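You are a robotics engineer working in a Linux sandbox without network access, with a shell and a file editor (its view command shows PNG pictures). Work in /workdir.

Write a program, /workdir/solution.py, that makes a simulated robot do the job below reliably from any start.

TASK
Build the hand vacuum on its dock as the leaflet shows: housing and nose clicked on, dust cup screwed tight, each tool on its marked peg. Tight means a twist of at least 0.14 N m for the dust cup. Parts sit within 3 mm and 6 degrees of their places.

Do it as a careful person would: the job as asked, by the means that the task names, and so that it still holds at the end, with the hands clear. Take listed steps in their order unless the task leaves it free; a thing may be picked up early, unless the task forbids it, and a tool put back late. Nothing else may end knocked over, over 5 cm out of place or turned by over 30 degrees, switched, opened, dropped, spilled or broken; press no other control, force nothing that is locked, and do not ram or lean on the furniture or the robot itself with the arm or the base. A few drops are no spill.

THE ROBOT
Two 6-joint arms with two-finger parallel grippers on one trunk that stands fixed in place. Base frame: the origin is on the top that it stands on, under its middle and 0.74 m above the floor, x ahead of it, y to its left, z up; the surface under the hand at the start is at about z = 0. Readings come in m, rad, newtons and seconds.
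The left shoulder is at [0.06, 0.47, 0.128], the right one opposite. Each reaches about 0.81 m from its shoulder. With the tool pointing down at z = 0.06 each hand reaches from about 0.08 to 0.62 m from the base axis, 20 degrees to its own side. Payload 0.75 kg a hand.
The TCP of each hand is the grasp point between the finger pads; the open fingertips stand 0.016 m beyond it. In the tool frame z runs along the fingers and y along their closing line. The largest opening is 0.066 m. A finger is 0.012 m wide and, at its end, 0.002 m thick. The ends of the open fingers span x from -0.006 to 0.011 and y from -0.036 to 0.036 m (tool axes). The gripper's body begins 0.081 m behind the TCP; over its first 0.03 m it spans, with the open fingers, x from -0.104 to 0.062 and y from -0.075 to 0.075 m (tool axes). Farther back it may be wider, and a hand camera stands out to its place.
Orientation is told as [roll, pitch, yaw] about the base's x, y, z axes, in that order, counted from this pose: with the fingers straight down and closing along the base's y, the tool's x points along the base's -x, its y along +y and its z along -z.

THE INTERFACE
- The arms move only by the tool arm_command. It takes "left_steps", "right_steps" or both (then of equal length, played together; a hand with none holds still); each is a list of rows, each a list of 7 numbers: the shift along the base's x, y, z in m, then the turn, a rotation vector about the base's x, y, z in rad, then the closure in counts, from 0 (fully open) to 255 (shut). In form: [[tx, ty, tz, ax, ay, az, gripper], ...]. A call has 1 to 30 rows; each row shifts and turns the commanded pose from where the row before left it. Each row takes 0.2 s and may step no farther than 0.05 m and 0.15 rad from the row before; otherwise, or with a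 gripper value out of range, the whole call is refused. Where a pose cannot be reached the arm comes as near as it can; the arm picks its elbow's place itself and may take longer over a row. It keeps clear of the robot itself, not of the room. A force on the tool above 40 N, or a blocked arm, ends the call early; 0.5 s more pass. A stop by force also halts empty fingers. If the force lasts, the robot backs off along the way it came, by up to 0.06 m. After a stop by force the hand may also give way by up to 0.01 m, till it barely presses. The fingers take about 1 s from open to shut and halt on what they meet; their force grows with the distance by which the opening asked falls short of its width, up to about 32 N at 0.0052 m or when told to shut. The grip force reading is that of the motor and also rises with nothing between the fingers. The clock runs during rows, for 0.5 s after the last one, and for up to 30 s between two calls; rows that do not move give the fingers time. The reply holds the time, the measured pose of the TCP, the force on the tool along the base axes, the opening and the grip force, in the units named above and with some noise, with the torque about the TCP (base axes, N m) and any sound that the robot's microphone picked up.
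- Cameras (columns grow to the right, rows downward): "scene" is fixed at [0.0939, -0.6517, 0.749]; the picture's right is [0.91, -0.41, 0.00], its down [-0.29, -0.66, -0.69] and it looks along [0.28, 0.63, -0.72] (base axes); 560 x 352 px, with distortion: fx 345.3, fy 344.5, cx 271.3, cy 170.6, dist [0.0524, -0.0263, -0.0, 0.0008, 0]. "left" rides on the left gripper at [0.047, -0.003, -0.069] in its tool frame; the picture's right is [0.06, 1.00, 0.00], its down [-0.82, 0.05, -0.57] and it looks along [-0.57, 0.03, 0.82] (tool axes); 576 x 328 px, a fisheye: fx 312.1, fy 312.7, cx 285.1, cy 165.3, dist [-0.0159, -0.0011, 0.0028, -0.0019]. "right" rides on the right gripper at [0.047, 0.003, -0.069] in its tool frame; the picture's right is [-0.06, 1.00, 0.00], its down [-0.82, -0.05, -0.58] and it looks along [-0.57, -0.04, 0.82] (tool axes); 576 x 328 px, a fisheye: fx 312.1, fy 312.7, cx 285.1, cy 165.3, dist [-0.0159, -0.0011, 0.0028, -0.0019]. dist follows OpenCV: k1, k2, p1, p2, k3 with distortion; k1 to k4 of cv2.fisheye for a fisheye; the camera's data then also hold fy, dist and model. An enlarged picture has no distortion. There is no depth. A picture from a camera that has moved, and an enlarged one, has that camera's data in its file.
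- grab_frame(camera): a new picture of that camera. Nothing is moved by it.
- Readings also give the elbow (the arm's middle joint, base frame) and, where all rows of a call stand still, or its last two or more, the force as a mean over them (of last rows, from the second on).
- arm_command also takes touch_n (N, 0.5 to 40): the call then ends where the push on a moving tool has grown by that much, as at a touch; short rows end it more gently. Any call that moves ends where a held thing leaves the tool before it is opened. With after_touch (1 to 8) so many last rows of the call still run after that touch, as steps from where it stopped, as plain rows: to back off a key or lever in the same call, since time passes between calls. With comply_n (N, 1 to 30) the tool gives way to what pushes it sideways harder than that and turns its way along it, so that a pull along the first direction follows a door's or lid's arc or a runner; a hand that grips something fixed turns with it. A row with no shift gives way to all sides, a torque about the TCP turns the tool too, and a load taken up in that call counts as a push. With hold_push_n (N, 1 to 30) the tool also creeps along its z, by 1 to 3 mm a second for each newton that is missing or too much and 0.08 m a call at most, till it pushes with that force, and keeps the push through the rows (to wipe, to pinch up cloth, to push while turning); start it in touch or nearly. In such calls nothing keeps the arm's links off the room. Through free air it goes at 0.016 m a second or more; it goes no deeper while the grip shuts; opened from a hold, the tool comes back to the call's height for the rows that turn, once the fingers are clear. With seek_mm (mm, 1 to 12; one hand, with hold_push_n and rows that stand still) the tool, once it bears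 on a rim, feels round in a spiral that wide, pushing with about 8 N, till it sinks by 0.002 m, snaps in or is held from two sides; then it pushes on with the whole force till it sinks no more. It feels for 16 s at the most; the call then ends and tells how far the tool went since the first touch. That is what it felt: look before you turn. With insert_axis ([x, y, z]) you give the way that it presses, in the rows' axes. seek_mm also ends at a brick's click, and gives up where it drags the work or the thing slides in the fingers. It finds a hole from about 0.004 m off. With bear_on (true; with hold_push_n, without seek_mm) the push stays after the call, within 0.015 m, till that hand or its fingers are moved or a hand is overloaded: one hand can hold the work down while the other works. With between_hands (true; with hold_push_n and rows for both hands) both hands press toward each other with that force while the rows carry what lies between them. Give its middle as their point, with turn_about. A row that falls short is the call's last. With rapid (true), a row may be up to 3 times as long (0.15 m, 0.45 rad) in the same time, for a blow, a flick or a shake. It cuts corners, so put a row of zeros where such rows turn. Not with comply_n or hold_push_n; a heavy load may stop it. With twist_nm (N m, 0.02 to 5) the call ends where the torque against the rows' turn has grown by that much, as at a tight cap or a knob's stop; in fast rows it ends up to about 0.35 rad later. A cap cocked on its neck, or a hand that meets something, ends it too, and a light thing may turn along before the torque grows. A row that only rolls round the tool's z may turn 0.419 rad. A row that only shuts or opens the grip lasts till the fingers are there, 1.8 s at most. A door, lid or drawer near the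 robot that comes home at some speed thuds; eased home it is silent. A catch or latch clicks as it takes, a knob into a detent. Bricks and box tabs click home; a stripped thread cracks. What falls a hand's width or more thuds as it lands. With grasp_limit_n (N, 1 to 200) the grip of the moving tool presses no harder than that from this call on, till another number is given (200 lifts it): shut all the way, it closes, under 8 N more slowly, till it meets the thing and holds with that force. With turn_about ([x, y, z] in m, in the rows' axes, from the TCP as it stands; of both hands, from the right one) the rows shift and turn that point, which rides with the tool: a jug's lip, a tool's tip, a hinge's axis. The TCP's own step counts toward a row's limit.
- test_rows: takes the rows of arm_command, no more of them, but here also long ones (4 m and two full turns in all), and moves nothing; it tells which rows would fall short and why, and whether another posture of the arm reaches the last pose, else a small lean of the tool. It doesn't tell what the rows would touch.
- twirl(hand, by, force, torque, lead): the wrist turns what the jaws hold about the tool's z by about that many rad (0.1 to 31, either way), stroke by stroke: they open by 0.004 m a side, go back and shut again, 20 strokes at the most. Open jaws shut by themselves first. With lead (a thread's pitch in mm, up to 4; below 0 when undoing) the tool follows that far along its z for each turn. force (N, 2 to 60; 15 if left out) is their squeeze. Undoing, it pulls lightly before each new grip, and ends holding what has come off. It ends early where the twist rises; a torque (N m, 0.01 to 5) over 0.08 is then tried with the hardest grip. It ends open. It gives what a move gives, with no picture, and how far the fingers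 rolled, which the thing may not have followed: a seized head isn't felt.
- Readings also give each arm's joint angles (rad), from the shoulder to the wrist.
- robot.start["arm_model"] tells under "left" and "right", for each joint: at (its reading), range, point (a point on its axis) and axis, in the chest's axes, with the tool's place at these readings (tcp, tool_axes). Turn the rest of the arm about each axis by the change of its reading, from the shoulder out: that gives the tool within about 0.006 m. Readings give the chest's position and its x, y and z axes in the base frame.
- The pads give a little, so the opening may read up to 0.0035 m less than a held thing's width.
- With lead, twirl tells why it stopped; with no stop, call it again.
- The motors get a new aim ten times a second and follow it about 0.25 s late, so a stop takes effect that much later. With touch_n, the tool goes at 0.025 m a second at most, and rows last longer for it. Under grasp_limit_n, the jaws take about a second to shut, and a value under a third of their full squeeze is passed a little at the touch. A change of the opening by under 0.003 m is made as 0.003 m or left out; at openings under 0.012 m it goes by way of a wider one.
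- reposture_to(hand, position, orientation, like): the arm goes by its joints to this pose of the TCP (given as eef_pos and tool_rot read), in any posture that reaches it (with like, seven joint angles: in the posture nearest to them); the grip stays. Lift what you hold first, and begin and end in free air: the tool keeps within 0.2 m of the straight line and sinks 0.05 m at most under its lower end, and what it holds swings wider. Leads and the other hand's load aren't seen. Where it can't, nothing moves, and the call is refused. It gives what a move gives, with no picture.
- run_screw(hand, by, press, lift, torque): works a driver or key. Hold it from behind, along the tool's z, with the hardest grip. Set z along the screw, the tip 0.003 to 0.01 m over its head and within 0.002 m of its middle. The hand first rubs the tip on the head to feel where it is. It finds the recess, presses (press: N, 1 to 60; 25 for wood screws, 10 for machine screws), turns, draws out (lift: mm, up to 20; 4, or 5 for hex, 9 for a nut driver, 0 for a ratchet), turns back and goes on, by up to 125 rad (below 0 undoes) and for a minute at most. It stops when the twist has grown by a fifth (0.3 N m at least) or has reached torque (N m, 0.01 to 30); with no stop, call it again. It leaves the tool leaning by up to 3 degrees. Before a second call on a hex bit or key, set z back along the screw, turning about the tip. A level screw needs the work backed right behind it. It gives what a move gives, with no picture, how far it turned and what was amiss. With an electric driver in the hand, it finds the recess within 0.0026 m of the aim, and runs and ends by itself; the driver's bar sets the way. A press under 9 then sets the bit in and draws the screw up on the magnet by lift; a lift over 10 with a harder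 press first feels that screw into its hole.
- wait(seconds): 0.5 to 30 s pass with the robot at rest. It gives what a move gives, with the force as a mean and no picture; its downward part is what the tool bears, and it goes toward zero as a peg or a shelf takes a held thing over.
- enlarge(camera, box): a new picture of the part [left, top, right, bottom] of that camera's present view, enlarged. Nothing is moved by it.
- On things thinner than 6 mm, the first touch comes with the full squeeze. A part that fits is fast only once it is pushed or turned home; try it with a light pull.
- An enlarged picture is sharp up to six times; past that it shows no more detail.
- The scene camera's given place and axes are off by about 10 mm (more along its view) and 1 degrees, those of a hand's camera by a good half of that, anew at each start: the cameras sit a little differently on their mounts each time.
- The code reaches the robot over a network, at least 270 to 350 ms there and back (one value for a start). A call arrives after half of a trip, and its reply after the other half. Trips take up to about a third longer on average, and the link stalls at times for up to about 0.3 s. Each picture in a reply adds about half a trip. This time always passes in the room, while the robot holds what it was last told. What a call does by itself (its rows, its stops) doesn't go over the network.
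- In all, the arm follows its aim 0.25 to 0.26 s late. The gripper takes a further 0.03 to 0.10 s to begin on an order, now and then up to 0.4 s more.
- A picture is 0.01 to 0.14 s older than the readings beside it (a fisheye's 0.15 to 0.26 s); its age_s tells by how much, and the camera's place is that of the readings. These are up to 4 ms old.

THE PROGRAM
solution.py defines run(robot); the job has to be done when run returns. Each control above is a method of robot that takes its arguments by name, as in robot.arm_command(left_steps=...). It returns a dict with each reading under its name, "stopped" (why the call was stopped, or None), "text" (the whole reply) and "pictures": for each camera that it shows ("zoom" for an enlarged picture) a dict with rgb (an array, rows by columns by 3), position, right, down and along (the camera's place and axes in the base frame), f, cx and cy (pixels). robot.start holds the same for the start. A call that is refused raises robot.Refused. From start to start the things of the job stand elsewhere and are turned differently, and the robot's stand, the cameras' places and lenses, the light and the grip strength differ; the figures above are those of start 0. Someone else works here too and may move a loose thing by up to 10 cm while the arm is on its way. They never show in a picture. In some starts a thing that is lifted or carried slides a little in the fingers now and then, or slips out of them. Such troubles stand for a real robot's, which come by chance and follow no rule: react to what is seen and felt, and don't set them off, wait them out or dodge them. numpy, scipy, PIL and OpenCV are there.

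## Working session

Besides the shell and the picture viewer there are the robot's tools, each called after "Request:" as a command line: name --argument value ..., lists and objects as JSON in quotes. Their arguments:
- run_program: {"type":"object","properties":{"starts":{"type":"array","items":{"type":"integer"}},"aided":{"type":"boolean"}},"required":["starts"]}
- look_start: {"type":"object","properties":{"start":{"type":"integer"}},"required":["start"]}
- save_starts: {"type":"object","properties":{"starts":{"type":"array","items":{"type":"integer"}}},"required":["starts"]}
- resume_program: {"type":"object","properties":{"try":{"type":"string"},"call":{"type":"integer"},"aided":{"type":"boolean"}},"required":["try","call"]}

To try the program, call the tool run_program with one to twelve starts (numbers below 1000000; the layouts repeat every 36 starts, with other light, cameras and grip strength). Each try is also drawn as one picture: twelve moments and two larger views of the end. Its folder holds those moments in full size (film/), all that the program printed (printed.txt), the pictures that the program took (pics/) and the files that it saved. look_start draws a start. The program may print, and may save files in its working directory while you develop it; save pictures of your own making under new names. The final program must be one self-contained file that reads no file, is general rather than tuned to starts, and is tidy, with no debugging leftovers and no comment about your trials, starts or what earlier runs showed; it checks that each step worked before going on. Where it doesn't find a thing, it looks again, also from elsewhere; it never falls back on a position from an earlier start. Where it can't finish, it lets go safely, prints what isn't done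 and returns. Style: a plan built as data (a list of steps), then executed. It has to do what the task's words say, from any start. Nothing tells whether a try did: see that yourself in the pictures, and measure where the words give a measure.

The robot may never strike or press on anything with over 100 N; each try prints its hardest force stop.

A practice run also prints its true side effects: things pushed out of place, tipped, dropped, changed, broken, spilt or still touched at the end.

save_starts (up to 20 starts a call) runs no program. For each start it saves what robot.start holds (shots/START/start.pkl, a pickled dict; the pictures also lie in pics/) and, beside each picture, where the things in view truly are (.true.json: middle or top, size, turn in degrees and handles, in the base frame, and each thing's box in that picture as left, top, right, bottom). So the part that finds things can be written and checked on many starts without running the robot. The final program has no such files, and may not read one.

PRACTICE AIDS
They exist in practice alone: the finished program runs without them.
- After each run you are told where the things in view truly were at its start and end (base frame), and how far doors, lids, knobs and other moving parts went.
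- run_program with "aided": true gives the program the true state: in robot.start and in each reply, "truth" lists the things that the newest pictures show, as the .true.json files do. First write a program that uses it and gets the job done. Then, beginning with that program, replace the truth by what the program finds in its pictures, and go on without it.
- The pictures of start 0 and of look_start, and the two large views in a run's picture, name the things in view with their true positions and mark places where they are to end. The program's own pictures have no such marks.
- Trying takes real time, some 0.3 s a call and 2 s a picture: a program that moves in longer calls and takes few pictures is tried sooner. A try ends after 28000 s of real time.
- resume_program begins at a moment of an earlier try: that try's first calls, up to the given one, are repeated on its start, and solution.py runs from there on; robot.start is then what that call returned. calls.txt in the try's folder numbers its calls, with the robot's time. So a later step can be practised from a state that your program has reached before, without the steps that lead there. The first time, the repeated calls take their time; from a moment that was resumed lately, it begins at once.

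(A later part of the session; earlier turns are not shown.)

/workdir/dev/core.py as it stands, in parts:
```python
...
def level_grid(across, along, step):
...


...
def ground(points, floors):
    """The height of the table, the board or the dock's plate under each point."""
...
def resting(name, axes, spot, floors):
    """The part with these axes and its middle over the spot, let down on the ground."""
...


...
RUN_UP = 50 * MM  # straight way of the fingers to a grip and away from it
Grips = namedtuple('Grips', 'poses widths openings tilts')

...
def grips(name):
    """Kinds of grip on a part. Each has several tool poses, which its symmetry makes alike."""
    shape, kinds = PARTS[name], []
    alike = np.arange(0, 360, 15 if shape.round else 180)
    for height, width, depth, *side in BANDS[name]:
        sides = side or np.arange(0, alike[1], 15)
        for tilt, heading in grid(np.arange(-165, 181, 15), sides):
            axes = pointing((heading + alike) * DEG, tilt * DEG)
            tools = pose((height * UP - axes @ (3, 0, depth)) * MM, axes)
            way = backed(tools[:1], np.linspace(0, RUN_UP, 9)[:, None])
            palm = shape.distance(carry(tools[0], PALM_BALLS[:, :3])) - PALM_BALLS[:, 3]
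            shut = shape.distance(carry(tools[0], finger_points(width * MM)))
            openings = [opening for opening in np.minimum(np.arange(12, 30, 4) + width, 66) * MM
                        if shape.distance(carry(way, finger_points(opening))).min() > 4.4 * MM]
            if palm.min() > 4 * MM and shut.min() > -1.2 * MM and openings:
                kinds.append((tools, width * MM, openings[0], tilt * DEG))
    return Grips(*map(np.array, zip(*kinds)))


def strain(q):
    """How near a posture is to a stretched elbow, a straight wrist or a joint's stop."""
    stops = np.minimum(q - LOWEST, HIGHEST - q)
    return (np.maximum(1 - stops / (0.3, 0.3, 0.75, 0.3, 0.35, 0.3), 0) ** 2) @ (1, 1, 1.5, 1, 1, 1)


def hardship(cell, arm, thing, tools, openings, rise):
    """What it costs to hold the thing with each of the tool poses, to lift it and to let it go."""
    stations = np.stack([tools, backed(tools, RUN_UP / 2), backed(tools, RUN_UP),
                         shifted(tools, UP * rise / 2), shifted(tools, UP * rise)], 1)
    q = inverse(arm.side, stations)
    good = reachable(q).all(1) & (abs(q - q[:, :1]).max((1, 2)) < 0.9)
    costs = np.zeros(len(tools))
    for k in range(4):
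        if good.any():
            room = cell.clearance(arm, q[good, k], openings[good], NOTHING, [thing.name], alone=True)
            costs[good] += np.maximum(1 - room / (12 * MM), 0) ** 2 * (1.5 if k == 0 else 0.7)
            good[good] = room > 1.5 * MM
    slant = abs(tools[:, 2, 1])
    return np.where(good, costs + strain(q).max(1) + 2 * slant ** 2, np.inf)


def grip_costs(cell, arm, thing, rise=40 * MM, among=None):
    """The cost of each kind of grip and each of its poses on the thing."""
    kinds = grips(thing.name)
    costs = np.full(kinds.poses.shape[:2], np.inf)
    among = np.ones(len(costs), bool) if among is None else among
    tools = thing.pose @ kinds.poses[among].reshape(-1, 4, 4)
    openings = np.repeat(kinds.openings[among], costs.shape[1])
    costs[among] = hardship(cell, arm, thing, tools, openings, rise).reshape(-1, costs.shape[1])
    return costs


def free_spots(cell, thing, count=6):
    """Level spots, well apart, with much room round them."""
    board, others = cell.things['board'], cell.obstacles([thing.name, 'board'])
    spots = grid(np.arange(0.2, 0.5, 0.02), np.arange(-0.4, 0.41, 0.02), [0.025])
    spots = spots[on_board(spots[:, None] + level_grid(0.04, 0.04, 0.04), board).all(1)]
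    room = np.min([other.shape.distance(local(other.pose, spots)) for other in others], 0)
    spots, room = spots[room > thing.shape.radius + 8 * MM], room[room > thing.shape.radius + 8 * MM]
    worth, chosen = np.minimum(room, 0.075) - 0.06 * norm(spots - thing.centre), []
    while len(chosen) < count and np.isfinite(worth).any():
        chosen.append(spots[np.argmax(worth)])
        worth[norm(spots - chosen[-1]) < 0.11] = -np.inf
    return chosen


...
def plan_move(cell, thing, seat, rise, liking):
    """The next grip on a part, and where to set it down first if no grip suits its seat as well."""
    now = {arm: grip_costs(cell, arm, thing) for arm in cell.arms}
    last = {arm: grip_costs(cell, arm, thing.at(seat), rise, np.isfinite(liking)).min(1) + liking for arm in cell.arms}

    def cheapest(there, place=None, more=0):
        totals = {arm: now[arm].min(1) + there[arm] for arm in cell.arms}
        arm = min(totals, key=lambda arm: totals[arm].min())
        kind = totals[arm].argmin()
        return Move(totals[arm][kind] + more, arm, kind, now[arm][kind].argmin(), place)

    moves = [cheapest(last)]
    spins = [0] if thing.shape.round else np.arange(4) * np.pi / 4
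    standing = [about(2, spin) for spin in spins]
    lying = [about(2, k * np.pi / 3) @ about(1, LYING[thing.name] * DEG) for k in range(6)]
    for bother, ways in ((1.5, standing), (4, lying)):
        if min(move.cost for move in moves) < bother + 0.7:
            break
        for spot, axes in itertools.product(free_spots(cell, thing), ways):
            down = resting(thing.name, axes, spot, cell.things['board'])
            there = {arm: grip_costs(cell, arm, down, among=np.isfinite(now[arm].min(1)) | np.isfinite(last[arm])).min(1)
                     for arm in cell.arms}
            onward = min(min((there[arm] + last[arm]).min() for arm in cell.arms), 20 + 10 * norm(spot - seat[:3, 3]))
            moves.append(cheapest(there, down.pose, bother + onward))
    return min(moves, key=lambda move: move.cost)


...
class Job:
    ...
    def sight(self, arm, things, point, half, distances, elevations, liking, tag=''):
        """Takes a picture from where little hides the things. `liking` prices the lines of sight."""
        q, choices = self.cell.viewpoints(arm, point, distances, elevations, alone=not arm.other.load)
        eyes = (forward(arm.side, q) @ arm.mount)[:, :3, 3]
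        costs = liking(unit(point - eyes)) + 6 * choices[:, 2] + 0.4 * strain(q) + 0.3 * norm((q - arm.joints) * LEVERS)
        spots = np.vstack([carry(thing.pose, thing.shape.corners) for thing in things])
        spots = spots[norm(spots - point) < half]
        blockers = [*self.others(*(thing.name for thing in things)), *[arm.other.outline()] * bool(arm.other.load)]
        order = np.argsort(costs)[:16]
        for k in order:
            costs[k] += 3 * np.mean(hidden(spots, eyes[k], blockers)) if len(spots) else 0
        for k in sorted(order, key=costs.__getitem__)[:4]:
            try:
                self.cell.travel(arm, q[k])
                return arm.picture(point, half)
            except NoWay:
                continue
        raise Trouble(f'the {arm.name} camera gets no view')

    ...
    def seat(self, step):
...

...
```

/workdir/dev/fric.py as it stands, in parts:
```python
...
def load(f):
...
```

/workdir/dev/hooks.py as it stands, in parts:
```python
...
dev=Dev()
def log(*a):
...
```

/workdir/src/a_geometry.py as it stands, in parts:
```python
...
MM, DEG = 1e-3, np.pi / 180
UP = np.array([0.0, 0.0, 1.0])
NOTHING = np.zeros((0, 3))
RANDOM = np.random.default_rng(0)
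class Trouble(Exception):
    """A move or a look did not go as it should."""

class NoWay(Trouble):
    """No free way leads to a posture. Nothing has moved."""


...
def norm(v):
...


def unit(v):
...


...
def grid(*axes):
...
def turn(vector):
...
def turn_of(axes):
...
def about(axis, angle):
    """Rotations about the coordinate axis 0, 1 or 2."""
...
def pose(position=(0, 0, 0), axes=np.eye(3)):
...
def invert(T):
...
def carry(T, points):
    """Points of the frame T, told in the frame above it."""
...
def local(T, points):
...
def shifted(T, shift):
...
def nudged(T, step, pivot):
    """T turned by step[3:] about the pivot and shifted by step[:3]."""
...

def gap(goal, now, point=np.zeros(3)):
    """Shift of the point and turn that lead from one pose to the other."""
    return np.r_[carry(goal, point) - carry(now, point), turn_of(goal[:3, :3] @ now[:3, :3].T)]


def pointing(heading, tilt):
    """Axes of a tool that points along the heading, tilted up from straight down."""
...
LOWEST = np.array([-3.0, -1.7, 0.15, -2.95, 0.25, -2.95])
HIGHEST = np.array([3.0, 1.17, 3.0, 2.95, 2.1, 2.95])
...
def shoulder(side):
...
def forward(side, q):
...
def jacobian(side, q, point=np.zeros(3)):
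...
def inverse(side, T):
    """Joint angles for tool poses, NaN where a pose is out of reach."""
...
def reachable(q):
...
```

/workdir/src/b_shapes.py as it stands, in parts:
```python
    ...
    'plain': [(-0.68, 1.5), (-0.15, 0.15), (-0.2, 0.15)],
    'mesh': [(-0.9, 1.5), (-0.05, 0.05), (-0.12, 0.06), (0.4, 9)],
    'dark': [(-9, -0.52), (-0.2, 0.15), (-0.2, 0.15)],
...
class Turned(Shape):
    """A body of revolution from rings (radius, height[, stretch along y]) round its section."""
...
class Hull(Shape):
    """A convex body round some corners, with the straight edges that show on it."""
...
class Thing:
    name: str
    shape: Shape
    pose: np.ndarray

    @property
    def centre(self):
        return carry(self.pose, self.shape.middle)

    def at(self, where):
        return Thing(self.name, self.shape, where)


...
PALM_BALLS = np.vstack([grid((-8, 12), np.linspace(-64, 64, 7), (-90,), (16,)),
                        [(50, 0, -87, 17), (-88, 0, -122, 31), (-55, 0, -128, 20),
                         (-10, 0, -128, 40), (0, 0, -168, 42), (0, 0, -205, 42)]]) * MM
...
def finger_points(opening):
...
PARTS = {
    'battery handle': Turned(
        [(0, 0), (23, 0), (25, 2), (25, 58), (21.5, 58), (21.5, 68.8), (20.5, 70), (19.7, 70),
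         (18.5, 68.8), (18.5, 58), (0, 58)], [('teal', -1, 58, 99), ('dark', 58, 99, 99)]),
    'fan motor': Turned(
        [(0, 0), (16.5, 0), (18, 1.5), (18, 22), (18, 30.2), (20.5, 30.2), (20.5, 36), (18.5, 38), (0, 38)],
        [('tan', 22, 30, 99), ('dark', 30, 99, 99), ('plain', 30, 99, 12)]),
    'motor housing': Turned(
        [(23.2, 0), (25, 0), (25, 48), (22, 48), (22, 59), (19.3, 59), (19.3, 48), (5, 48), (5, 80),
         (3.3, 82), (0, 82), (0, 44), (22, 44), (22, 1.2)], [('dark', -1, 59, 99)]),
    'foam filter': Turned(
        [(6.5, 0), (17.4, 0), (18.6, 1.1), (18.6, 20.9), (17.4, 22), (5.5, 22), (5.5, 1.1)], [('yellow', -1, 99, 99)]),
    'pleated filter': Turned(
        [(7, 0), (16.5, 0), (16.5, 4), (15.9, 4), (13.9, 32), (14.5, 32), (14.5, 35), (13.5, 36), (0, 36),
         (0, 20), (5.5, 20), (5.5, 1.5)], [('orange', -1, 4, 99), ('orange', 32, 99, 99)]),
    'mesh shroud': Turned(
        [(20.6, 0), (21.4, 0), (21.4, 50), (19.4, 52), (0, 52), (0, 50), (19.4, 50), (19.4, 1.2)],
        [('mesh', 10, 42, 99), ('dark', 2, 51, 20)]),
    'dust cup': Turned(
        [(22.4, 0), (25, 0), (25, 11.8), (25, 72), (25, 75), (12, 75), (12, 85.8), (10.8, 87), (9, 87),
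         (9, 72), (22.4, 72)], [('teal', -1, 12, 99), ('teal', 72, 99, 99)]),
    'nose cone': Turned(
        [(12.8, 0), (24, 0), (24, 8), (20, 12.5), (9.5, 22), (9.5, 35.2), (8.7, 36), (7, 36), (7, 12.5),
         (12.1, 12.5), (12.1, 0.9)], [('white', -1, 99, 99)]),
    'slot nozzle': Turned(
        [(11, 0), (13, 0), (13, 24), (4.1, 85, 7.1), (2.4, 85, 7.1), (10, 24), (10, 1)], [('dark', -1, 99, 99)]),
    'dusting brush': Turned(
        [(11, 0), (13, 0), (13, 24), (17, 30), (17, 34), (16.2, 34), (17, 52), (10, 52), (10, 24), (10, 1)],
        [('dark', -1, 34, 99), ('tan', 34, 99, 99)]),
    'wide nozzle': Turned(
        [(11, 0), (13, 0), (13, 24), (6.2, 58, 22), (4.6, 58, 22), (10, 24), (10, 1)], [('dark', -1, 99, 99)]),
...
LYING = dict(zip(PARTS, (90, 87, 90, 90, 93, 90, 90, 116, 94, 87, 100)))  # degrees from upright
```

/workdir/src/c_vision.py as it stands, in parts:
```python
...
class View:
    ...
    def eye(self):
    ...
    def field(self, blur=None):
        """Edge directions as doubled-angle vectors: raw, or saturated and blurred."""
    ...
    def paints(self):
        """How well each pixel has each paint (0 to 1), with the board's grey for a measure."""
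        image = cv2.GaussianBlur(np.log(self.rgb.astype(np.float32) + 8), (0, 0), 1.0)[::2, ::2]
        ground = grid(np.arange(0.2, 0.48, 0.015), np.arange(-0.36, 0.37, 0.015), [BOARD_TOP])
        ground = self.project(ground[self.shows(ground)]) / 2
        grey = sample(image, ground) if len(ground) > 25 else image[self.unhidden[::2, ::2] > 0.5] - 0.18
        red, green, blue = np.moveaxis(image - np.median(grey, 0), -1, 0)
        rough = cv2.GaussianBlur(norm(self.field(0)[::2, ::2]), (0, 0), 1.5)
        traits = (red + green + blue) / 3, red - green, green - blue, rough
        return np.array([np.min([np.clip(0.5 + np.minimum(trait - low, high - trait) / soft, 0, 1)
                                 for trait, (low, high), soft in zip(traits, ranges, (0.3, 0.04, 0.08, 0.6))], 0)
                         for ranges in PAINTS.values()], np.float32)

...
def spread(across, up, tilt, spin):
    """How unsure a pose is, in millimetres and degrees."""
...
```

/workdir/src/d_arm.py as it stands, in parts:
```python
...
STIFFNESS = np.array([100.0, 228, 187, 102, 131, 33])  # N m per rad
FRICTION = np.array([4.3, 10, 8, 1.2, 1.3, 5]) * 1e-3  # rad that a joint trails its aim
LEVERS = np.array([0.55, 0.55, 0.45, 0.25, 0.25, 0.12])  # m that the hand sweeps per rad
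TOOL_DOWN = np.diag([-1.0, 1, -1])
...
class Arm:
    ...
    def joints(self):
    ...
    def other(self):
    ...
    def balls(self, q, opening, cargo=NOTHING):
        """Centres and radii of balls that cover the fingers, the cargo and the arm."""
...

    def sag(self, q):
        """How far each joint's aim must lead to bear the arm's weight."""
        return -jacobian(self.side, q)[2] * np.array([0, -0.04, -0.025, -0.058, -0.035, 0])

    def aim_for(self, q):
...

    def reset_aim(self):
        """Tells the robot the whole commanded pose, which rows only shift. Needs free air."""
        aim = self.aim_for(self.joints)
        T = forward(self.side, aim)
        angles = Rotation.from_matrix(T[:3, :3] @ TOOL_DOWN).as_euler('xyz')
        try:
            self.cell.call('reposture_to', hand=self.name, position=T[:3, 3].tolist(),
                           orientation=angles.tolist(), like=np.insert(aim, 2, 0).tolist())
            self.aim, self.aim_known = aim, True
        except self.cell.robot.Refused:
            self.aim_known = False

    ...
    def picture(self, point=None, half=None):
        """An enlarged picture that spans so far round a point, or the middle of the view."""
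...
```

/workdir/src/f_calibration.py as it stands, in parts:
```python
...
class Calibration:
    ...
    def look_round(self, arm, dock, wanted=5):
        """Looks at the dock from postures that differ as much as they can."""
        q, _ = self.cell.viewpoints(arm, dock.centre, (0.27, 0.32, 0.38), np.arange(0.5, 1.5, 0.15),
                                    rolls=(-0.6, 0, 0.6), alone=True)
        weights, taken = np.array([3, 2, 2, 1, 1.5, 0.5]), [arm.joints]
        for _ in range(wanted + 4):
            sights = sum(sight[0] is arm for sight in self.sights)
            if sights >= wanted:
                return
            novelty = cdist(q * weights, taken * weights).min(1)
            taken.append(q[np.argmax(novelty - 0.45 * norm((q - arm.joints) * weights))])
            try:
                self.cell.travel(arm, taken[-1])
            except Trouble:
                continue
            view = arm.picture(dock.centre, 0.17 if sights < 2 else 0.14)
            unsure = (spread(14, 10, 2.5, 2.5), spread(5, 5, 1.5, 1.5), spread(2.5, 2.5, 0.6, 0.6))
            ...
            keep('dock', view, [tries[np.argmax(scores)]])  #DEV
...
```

```bash
cd /workdir && cp -r src tmp/src_old && python3 - <<'E'
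def sub(p,*pairs):
    s=open(p).read()
    for a,b in pairs:
        assert a in s,(p,a); s=s.replace(a,b)
    open(p,'w').write(s)
sub('src/c_vision.py',("""        rough = cv2.GaussianBlur(norm(self.field(0)[::2, ::2]), (0, 0), 1.5)
""","""        edges = self.field(0)[::2, ::2]
        rough = cv2.GaussianBlur(norm(edges), (0, 0), 2) - norm(cv2.GaussianBlur(edges, (0, 0), 2))
        rough *= np.clip(self.eye[2] / self.focal / (0.35 * MM), 1, 2.3)
"""),("(0.3, 0.04, 0.08, 0.6)","(0.3, 0.04, 0.08, 0.4)"))
sub('src/b_shapes.py',("(-0.12, 0.06), (0.4, 9)]","(-0.12, 0.06), (0.31, 9)]"))
sub('src/a_geometry.py',("NOTHING = np.zeros((0, 3))","ORIGIN, NOTHING = np.zeros(3), np.zeros((0, 3))"),("point=np.zeros(3)","point=ORIGIN"))
s=open('src/d_arm.py').read()
a=s.index("    def sag(self, q):"); b=s.index("    def reset_aim(self):")
s=s[:a]+'''    def aim_for(self, q, push=0):
        """What to ask of the motors, so that the arm comes to these angles and pushes down so hard."""
        give = -jacobian(self.side, q)[2] * (push / STIFFNESS - SAG)
        return q - self.offsets + give + self.way * FRICTION + self.trim

    def send(self, aims, hold=2, **options):
        """Leads the motors through these joint angles."""
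        rows = []
        for aim in aims:
            step = gap(forward(self.side, aim), forward(self.side, self.aim))
            count = int(max(norm(step[:3]) / 0.049, norm(step[3:]) / 0.149)) + 1
            rows += [[*(step / count).tolist(), self.closure]] * count
            self.aim = aim
        rows += [[0, 0, 0, 0, 0, 0, self.closure]] * hold
        for first in range(0, len(rows), 30):
            steps = {self.name + '_steps': rows[first:first + 30]}
            stopped = self.cell.call('arm_command', **steps, **options)['stopped']
            if stopped:
                self.aim, self.aim_known, self.way = self.readings, False, np.zeros(6)
                raise Stopped(f'the {self.name} arm was stopped: {stopped}')

    def follow(self, route, speed=0.2, hold=2, push=0, **options):
        """Moves smoothly through joint angles, at up to this many metres a second."""
        route = np.vstack([self.joints, route])
        route = np.vstack([route[:1]] + [np.linspace(a, b, int(abs(b - a).max() / 0.05) + 2)[1:]
                                         for a, b in zip(route, route[1:])])
        tool = forward(self.side, route)
        turns = turn_of(tool[1:, :3, :3] @ tool[:-1, :3, :3].transpose(0, 2, 1))
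        lengths = np.r_[0, np.cumsum(1e-9 + np.max([
            norm(np.diff(tool[:, :3, 3], axis=0)), 0.32 * norm(turns),
            0.25 * abs(np.diff(route, axis=0)).max(1)], 0))]
        count = int(lengths[-1] / (0.2 * speed) + 2)
        pace = np.minimum(np.minimum(np.arange(count) + 1, np.arange(count, 0, -1)), 2)
        if lengths[-1] > 0.06:
            self.trim = np.zeros(6)
        aims, last, self.way = [], route[0], np.zeros(6)
        for mark in np.cumsum(pace) / pace.sum() * lengths[-1]:
            q = np.array([np.interp(mark, lengths, column) for column in route.T])
            moves = abs(q - last) > 0.7e-3
            self.way, last = np.where(moves, np.sign(q - last), self.way), np.where(moves, q, last)
            aims.append(self.aim_for(q, push))
        self.send(aims, hold, **options)
        if len(aims) > 5: log('      follow', self.name, len(aims), ((self.joints - route[-1]) * 1e3).round(0))  #DEV

    def line(self, goal):
        """Joint angles along the straight way to a pose."""
        start = self.pose
        step = gap(goal, start)
        count = int(max(norm(step[:3]) / 0.01, norm(step[3:]) / 0.06)) + 1
        return inverse(self.side, np.array([nudged(start, step * k / count, start[:3, 3])
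                                            for k in range(1, count + 1)]))

    def slide(self, goal, speed=0.08, hold=2, **options):
        route = self.line(goal)
        if not reachable(route).all():
            raise NoWay(f'the {self.name} arm does not reach')
        self.follow(route, speed, hold, **options)

    def ease(self, goal, point=ORIGIN, hold=1):
        """Brings a point of the tool to a near goal. The wrist makes up for joints that would stick."""
        q, exact, weights = self.joints, inverse(self.side, goal), 1 / spread(0.3, 2, 0.7, 2)
        if not reachable(exact):
            raise NoWay(f'the {self.name} arm does not reach')
        free = abs(exact - q) >= STICKING
        for _ in range(3):
            slopes = jacobian(self.side, q, point) * weights[:, None]
            error = gap(goal, forward(self.side, q), point) * weights
            q[free] += np.linalg.lstsq(slopes[:, free], error, rcond=None)[0]
        self.follow([q], 0.04, hold)
        return q

    def settle(self, goal, point=ORIGIN, within=(0.5, 2.5, 1.2), rounds=3):
        """Eases to a goal in free air till the point is within (mm across, mm up, degrees) of it."""
        for attempt in range(rounds + 1):
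            error = gap(goal, self.pose, point)
            log('     settle', (error * np.repeat([1e3, 1 / DEG], 3)).round(1))  #DEV
            if attempt == rounds or (abs(error) < spread(*within, 3)).all():
                break
            missed = self.ease(goal, point, hold=2) - self.joints
            self.trim[3:5] += np.clip(missed[3:5], -4e-3, 4e-3)
        if norm(error[:2]) > 4 * MM or abs(error[2]) > 6 * MM:
            raise Trouble(f'something holds the {self.name} arm back')

    def relax(self):
        """Stops pushing."""
        self.follow([self.joints], hold=1)

'''+s[b:]
s=s.replace("LEVERS = np","STICKING = np.array([6, 8, 8, 0, 0, 12]) * 1e-3  # rad below which a step is lost, or jumps\nSAG = np.array([0, 0.04, 0.025, 0.058, 0.035, 0])  # rad that the arm's weight takes per m of lever\nLEVERS = np")
s=s.replace("""            self.aim, self.aim_known = aim, True
        except self.cell.robot.Refused:
            self.aim_known = False""","""            self.aim, self.aim_known = aim, True
        except NoWay:
            self.aim, self.aim_known = aim, False""")
s=s.replace("""    @property
    def cargo(self):""","""    @property
    def grips(self):
        return self.closure == 255

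    @property
    def cargo(self):""")
open('src/d_arm.py','w').write(s)
sub('src/a_geometry.py',('''class NoWay(Trouble):''','''class Stopped(Trouble):
    """The robot ended a move early."""


class NoWay(Trouble):'''))
E
cat > src/e_cell.py <<'E'


# ---------------------------------------------------------------- the room and ways through it

ARM_FOOT = Turned([(0, 0), (120, 0), (120, 35), (92, 80), (80, 170), (0, 170)])
UNKNOWN = [Hull(grid((50, 800), (-350, 350), (0, 120))), Hull(grid((180, 800), (-650, 650), (0, 120))),
           Hull(grid((490, 800), (-330, 330), (0, 120)).tolist()
                + grid((570, 800), (-330, 330), (290,)).tolist())]
FAR, CRUISING = 0.03, 0.095  # room that is plenty; height that clears whatever stands on the board


class Cell:
    """Both arms and all that is known to stand round them."""

    def __init__(self, robot):
        self.robot, self.state, self.heard = robot, robot.start, ''
        self.arms = [Arm(self, name) for name in ('left', 'right')]
        self.things = {k: Thing('unknown', shape, pose()) for k, shape in enumerate(UNKNOWN)}
        self.feet = [Thing('foot', ARM_FOOT, pose((x, y, 0)))
                     for x, y in ((0.06, 0.47), (0.06, -0.47), (-0.05, 0))]
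        self.setbacks = 0

    def call(self, control, **arguments):
        try:
            reply = getattr(self.robot, control)(**arguments)
        except self.robot.Refused as refusal:
            dev.n += 1; log('  !! refused', control, refusal)  #DEV
            raise NoWay(f'{control} was refused: {refusal}') from refusal
        self.state = reply if 'left_joint angles' in reply else self.state
        self.heard += str(reply.get('heard', ''))
        dev.call(self, control, arguments, reply)  #DEV
        for arm in self.arms:
            if arm.load:
                arm.load.pose = arm.pose @ invert(arm.grasp)
        return reply

    def whim(self, shape):
        """Random costs, so that a try after a setback goes another way."""
        return 0.25 * min(self.setbacks, 4) * RANDOM.random(shape)

    def nearer_arm(self, point):
        return min(self.arms, key=lambda arm: norm(point - shoulder(arm.side)))

    def obstacles(self, but=()):
        carried = [arm.load for arm in self.arms]
        return [thing for thing in (*self.things.values(), *self.feet)
                if thing.name not in but and thing not in carried]

    def rooms(self, arm, q, opening=None, cargo=None, but=(), alone=False):
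        """Distances of the arm and its cargo from the table, itself, the other arm and each thing."""
        opening = arm.opening if opening is None else opening
        centres, radii = arm.balls(q, opening, arm.cargo if cargo is None else cargo)
        palm, limbs = centres[:, -10 - len(PALM_BALLS):-13, None], centres[:, None, -10:]
        rooms = [(centres[:, :-3, 2] - radii[:-3]).min(1),
                 (norm(palm - limbs).min(2) - PALM_BALLS[:-3, 3]).min(1) - 0.04]
        if not alone:
            others, sizes = arm.other.balls(arm.other.joints, arm.other.opening, arm.other.cargo)
            near = norm(centres - others.mean(0)) < norm(others - others.mean(0)).max() + 0.12
            room = np.ones(near.shape)
            room[near] = (cdist(centres[near], others) - np.maximum(sizes, 0.008)).min(1, initial=1)
            rooms.append((room - radii).min(1) - 0.005)
        centres, radii = centres[:, :-3], radii[:-3]
        low, high = centres.min(1), centres.max(1)
        for thing in self.obstacles(but):
            corners = carry(thing.pose, thing.shape.corners)
            near = ((low < corners.max(0) + 0.07) & (high > corners.min(0) - 0.07)).all(1)
            rooms.append(np.full(len(q), FAR))
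            if near.any():
                rooms[-1][near] = (thing.shape.distance(local(thing.pose, centres[near])) - radii).min(1)
        return np.transpose(rooms)

    def clearance(self, arm, q, *details, **more):
        return np.minimum(self.rooms(arm, q, *details, **more).min(1), FAR)

    @staticmethod
    def ways(arm, goal):
        """Postures, and ways through them from the arm's own (0) to the goal (1), the shortest first."""
        nodes, exits, middles = [arm.joints, goal], [[0], [1]], [[]]
        for end, own in zip(nodes[:2], exits):
            T = forward(arm.side, end)
            inward = unit((shoulder(arm.side) - T[:3, 3]) * (1, 1, 0))
            for up, back, home in grid((0, 0.05, 0.11, 0.18), (0, 0.07), (0, 0.09))[1:]:
                q = inverse(arm.side, shifted(T, up * UP - back * T[:3, 2] + home * inward))
                if reachable(q):
                    own.append(len(nodes))
                    nodes.append(q)
        for waist, lift in grid(np.linspace(arm.joints[0], goal[0], 3), (-0.9, -0.4)):
            middles.append([len(nodes)])
            nodes.append(np.r_[waist, lift, 1.1 - lift, (arm.joints[3:] + goal[3:]) / 2])
        lengths = cdist(nodes * LEVERS, nodes * LEVERS)
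        ways = [list(dict.fromkeys([0, a, *middle, b, 1]))
                for a, middle, b in itertools.product(exits[0], middles, exits[1])]
        ways.sort(key=lambda way: lengths[way[:-1], way[1:]].sum() + 0.02 * len(way))
        return np.array(nodes), lengths, ways

    def route(self, arm, goal, margin, height):
        """A short way of straight legs in joint space that keeps this margin and height, or None.

        Near its two ends it need only win room from what they are close to.
        """
        nodes, lengths, ways = self.ways(arm, goal)
        tips, at_ends = forward(arm.side, nodes[:2])[:, :3, 3], self.rooms(arm, nodes[:2])
        if at_ends[1].min() < 0:
            return None
        margins, slopes = np.full((2, at_ends.shape[1]), [[margin], [8 * margin]])
        margins[0], slopes[0] = height, 8 * height
        clear = {}

        def is_clear(leg):
            if leg not in clear:
                q = np.linspace(*nodes[list(leg)], int(lengths[leg] / 0.014) + 2)
                away = np.maximum(cdist(forward(arm.side, q)[:, :3, 3], tips) - 0.01, 0)
                wanted = (at_ends - 1.5 * MM + slopes * away[..., None]).min(1)
                clear[leg] = (self.rooms(arm, q) >= np.minimum(margins, wanted)).all()
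            return clear[leg]

        for way in ways:
            legs = sorted(zip(way, way[1:]), key=lambda leg: (leg not in clear, lengths[leg]))
            if all(map(is_clear, legs)):
                return nodes[way[1:]]
            if len(clear) > 150:
                break
        return None

    def drive(self, arm, goal):
        """Goes to a posture by a free way, and checks that the arm has got there."""
        for _ in range(3):
            ways = (self.route(arm, goal, *room) for room in ((0.018, CRUISING), (0.012, 0.03), (0.006, 0.01)))
            way = next((way for way in ways if way is not None), None)
            if way is None:
                log('  no way', arm.name, arm.joints, goal, (self.rooms(arm, np.array([arm.joints, goal])) * 1e3).round(0))  #DEV
                raise NoWay(f'no free way for the {arm.name} arm')
            arm.follow(way, 0.16 if arm.load else 0.22, hold=1)
            arrived = abs((arm.joints - goal) * LEVERS).max() < 7 * MM
            if not arrived or not arm.aim_known and self.clearance(arm, arm.joints[None]) > 0.02:
                log('  !! reset', arm.name, arrived, goal, arm.joints - goal)  #DEV
                arm.reset_aim()
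            if arrived:
                return
        raise Trouble(f'the {arm.name} arm does not get where it is sent')

    def travel(self, arm, goal):
        """Drives to a posture, with the other arm out of the way unless that holds something."""
        if not arm.other.grips:
            self.park(arm.other)
        self.drive(arm, goal)

    def park(self, arm):
        goal = inverse(arm.side, pose((0.27, 0.42 * arm.side, 0.3), pointing(-0.3 * arm.side, 0.2)))
        if abs(arm.joints - goal).max() > 0.1:
            self.drive(arm, goal)

    def viewpoints(self, arm, point, distances, elevations, rolls=(0,)):
        """Free postures whose camera looks at the point, as joints and (heading, elevation, distance)."""
        ahead = np.arctan2(*(point - shoulder(arm.side))[1::-1])
        choices = grid(ahead + np.arange(-5, 6) * 0.3, elevations, distances, rolls)
        heading, elevation, distance, roll = choices.T
        sight = pointing(heading, np.pi / 2 - elevation)
        axes = sight @ about(2, roll) @ about(1, 25 * DEG)
        eyes = point - distance[:, None] * sight[..., 2]
        q = inverse(arm.side, pose(eyes - axes @ arm.mount[:3, 3], axes))
        free = reachable(q)
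        if free.any():
            free[free] = self.clearance(arm, q[free], alone=not arm.other.grips) > 0.022
        if not free.any():
            raise NoWay(f'the {arm.name} camera gets no view')
        return q[free], choices[free]
E
python3 - <<'E'
p='/workdir/src/f_calibration.py'; s=open(p).read()
s=s.replace("rolls=(-0.6, 0, 0.6), alone=True)","rolls=(-0.6, 0, 0.6))").replace("            except Trouble:\n                continue\n            view = arm.picture(dock","            except NoWay:\n                continue\n            view = arm.picture(dock")
open(p,'w').write(s)
E
cat > src/h_grips.py <<'E'


# ---------------------------------------------------------------- choosing grips

# Where a part may be held: at what height, how wide it is there, how far toward the
# fingertips its axis lies, and for the flat nozzles from what side (degrees).
BANDS = {
    'battery handle': [(30, 50, 3), (44, 50, 3)],
    'fan motor': [(35.5, 41, 8), (15, 36, 7)],
    'motor housing': [(22, 50, 3), (34, 50, 3)],
    'foam filter': [(16, 37, 8)],
    'pleated filter': [(27, 29, 7)],
    'mesh shroud': [(26, 43, 4), (38, 43, 4)],
    'dust cup': [(36, 50, 3), (50, 50, 3), (62, 50, 3)],
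    'nose cone': [(33, 19, 9)],
    'slot nozzle': [(18, 26, 8), (32, 25.5, 6), (52, 24, 5, 0), (46, 21, 6, 90)],
    'dusting brush': [(18, 26, 8), (36, 34, 6)],
    'wide nozzle': [(18, 26, 8), (36, 23, 6, 90), (57, 56.4, 5, 0)],
}
LEDGES = {'motor housing': (48, 44), 'nose cone': (22, 19)}  # height, and the width above it
RUN_UP = 50 * MM  # straight way of the fingers to a grip and away from it
LIFT = 40 * MM
Grips = namedtuple('Grips', 'poses widths openings tilts')
Grip = namedtuple('Grip', 'pose width opening')


def backed(tools, distance):
    return shifted(tools, -distance * tools[..., :3, 2])


@cache
def grips(name):
    """Kinds of grip on a part. Each has several tool poses, which its symmetry makes alike."""
    shape, kinds = PARTS[name], []
    alike = np.arange(0, 360, 15 if shape.round else 180)
    for height, width, depth, *side in BANDS[name]:
        sides = side or np.arange(0, alike[1], 15)
        for tilt, heading in grid(np.arange(-165, 181, 15), sides):
            axes = pointing((heading + alike) * DEG, tilt * DEG)
            tools = pose((height * UP - axes @ (3, 0, depth)) * MM, axes)
            way = backed(tools[:1], np.linspace(0, RUN_UP, 9)[:, None])
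            palm = shape.distance(carry(tools[0], PALM_BALLS[:, :3])) - PALM_BALLS[:, 3]
            shut = shape.distance(carry(tools[0], finger_points(width * MM)))
            openings = [opening for opening in np.minimum(np.arange(12, 30, 4) + width, 66) * MM
                        if shape.distance(carry(way, finger_points(opening))).min() > 4.4 * MM]
            if palm.min() > 4 * MM and shut.min() > -1.2 * MM and openings:
                kinds.append((tools, width * MM, openings[0], tilt * DEG))
    return Grips(*map(np.array, zip(*kinds)))


def pressing_grips(name):
    """Kinds of grip that have the lowest corner of each fingertip just over the part's ledge."""
    height, width = LEDGES[name]
    tilts = np.array([15, 25, 35, 45, 55]) * DEG
    axes = np.array([pointing(np.arange(24) * np.pi / 12, tilt) for tilt in tilts])
    tools = pose(((height + 2.5) * UP - axes @ (8, 0, 15.5)) * MM, axes)
    return Grips(tools, np.full(len(tilts), width * MM), np.full(len(tilts), (width + 16) * MM), tilts)


def grip_of(kinds, kind, alike):
    return Grip(kinds.poses[kind, alike], kinds.widths[kind], kinds.openings[kind])


def strain(q):
    """How near a posture is to a stretched elbow, a straight wrist or a joint's stop."""
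    stops = np.minimum(q - LOWEST, HIGHEST - q)
    return (np.maximum(1 - stops / (0.3, 0.3, 0.75, 0.3, 0.35, 0.9), 0) ** 2) @ (1, 1, 1.5, 1, 1, 1)


def hardship(cell, arm, thing, tools, openings, rise):
    """What it costs to hold the thing with each of the tool poses, to lift it and to let it go."""
    stations = np.stack([tools, backed(tools, RUN_UP / 2), backed(tools, RUN_UP),
                         shifted(tools, UP * rise / 2), shifted(tools, UP * rise)], 1)
    q = inverse(arm.side, stations)
    good = reachable(q).all(1) & (abs(q - q[:, :1]).max((1, 2)) < 0.9)
    costs = cell.whim(len(tools))
    for k in range(5 if rise else 3):
        if good.any():
            room = cell.clearance(arm, q[good, k], openings[good], NOTHING, [thing.name], not arm.other.grips)
            costs[good] += np.maximum(1 - room / (12 * MM), 0) ** 2 * (1.5 if k == 0 else 0.6)
            good[good] = room > 1.5 * MM
    slant = abs(tools[:, 2, 1])
    return np.where(good, costs + strain(q).max(1) + 2 * slant ** 2, np.inf)


def grip_costs(cell, arm, thing, kinds, rise=LIFT, among=None):
    """The cost of each kind of grip and each of its poses on the thing."""
    costs = np.full(kinds.poses.shape[:2], np.inf)
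    among = np.ones(len(costs), bool) if among is None else among
    tools = thing.pose @ kinds.poses[among].reshape(-1, 4, 4)
    openings = np.repeat(kinds.openings[among], costs.shape[1])
    costs[among] = hardship(cell, arm, thing, tools, openings, rise).reshape(-1, costs.shape[1])
    return costs


def easiest_grip(cell, arms, thing, kinds, liking):
    """The arm and the grip that cost least on a thing which stays where it is."""
    costs = np.array([grip_costs(cell, arm, thing, kinds, 0, np.isfinite(liking)) + liking[:, None] for arm in arms])
    if not np.isfinite(costs.min()):
        raise NoWay(f'no grip on the {thing.name}')
    k, kind, alike = np.unravel_index(costs.argmin(), costs.shape)
    log('  grip', thing.name, arms[k].name, round(kinds.tilts[kind] / DEG), costs.min().round(2))  #DEV
    return arms[k], grip_of(kinds, kind, alike)


def free_spots(cell, thing, count=6):
    """Level spots, well apart, with much room round them."""
    board, others = cell.things['board'], cell.obstacles([thing.name, 'board'])
    spots = grid(np.arange(0.2, 0.5, 0.02), np.arange(-0.4, 0.41, 0.02), [0.025])
    spots = spots[ground(spots[:, None] + level_grid(0.04, 0.04, 0.04), [board]).all(1)]
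    room = np.min([other.shape.distance(local(other.pose, spots)) for other in others], 0)
    worth, chosen = np.minimum(room, 0.075) - 0.06 * norm(spots - thing.centre), []
    worth[room < thing.shape.radius + 8 * MM] = -np.inf
    while len(chosen) < count and np.isfinite(worth).any():
        chosen.append(spots[np.argmax(worth)])
        worth[norm(spots - chosen[-1]) < 0.11] = -np.inf
    return chosen


def resting_places(cell, thing):
    """Free places where the part may stand, then those where it may lie, each with its bother."""
    standing = [about(2, spin) for spin in np.arange(1 if thing.shape.round else 4) * np.pi / 4]
    lying = [about(2, k * np.pi / 3) @ about(1, LYING[thing.name] * DEG) for k in range(6)]
    for bother, ways in ((1.5, standing), (4, lying)):
        for spot, axes in itertools.product(free_spots(cell, thing), ways):
            yield bother, resting(thing.name, axes, spot, [cell.things['board']])


Move = namedtuple('Move', 'cost arm grip place')  # no place: straight into the assembly


def plan_move(cell, thing, seat, rise):
    """The next grip on a part, and where to set it down first if no grip suits its seat as well."""
    kinds = grips(thing.name)
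    upright = abs(kinds.tilts) < 95 * DEG
    liking = 0.6 * ((abs(kinds.tilts) - 35 * DEG) / (50 * DEG)) ** 2 + 0.3 * (kinds.tilts < 0)
    now = {arm: grip_costs(cell, arm, thing, kinds) for arm in cell.arms}
    last = {arm: grip_costs(cell, arm, thing.at(seat), kinds, rise, upright).min(1) + liking for arm in cell.arms}

    def cheapest(there, place=None, more=0):
        totals = {arm: now[arm].min(1) + there[arm] for arm in cell.arms}
        arm = min(totals, key=lambda arm: totals[arm].min())
        kind = totals[arm].argmin()
        return Move(totals[arm][kind] + more, arm, grip_of(kinds, kind, now[arm][kind].argmin()), place)

    best = cheapest(last)
    for bother, down in resting_places(cell, thing):
        if best.cost < bother + 0.7:
            break
        there = {arm: grip_costs(cell, arm, down, kinds, among=np.isfinite(now[arm].min(1)) | np.isfinite(last[arm])).min(1)
                 for arm in cell.arms}
        onward = min(min((there[arm] + last[arm]).min() for arm in cell.arms), 20 + 10 * norm(down.centre - seat[:3, 3]))
        best = min(best, cheapest(there, down.pose, bother + onward), key=lambda move: move.cost)
    if not np.isfinite(best.cost):
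        raise NoWay(f'no grip on the {thing.name}')
    return best


def plan_stroke(cell, arm, thing):
    """The grip that turns an upright part farthest clockwise with ease, and the angle of that turn."""
    kinds = grips(thing.name)
    costs = grip_costs(cell, arm, thing, kinds, 0, (kinds.tilts > -1e-3) & (kinds.tilts < 70 * DEG))
    q = inverse(arm.side, thing.pose @ kinds.poses)
    worst, strokes = costs, []
    for count in range(1, 9):
        jump = abs(np.roll(q, count, 1) - np.roll(q, count - 1, 1)).max(2)
        worst = np.where(jump < 0.6, np.maximum(worst, np.roll(costs, count, 1)), np.inf)
        totals = worst + 4 / count + 0.5 * kinds.tilts[:, None]
        strokes.append((totals.min(), count, *np.unravel_index(totals.argmin(), totals.shape)))
    cost, count, kind, alike = min(strokes)
    if not np.isfinite(cost):
        raise NoWay(f'no way to turn the {thing.name}')
    log('  stroke', arm.name, 'tilt', round(kinds.tilts[kind] / DEG), 'by', count * 15, 'cost', cost.round(2), q[kind, alike], q[kind, alike - count])  #DEV
    return grip_of(kinds, kind, alike), count * 15 * DEG
E
git -C /workdir status >/dev/null 2>&1 || (cd /workdir && git init -q . && printf 'runs/\nshots/\ntmp/\nstart0/\n__pycache__/\nlooks/\n' > .gitignore); cd /workdir && git add -A >/dev/null 2>&1; git -c user.name=a -c user.email=a@b commit -qm "wip" ; git log --oneline | head -2
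```

```text
bash: git: command not found
bash: git: command not found
bash: git: command not found
```

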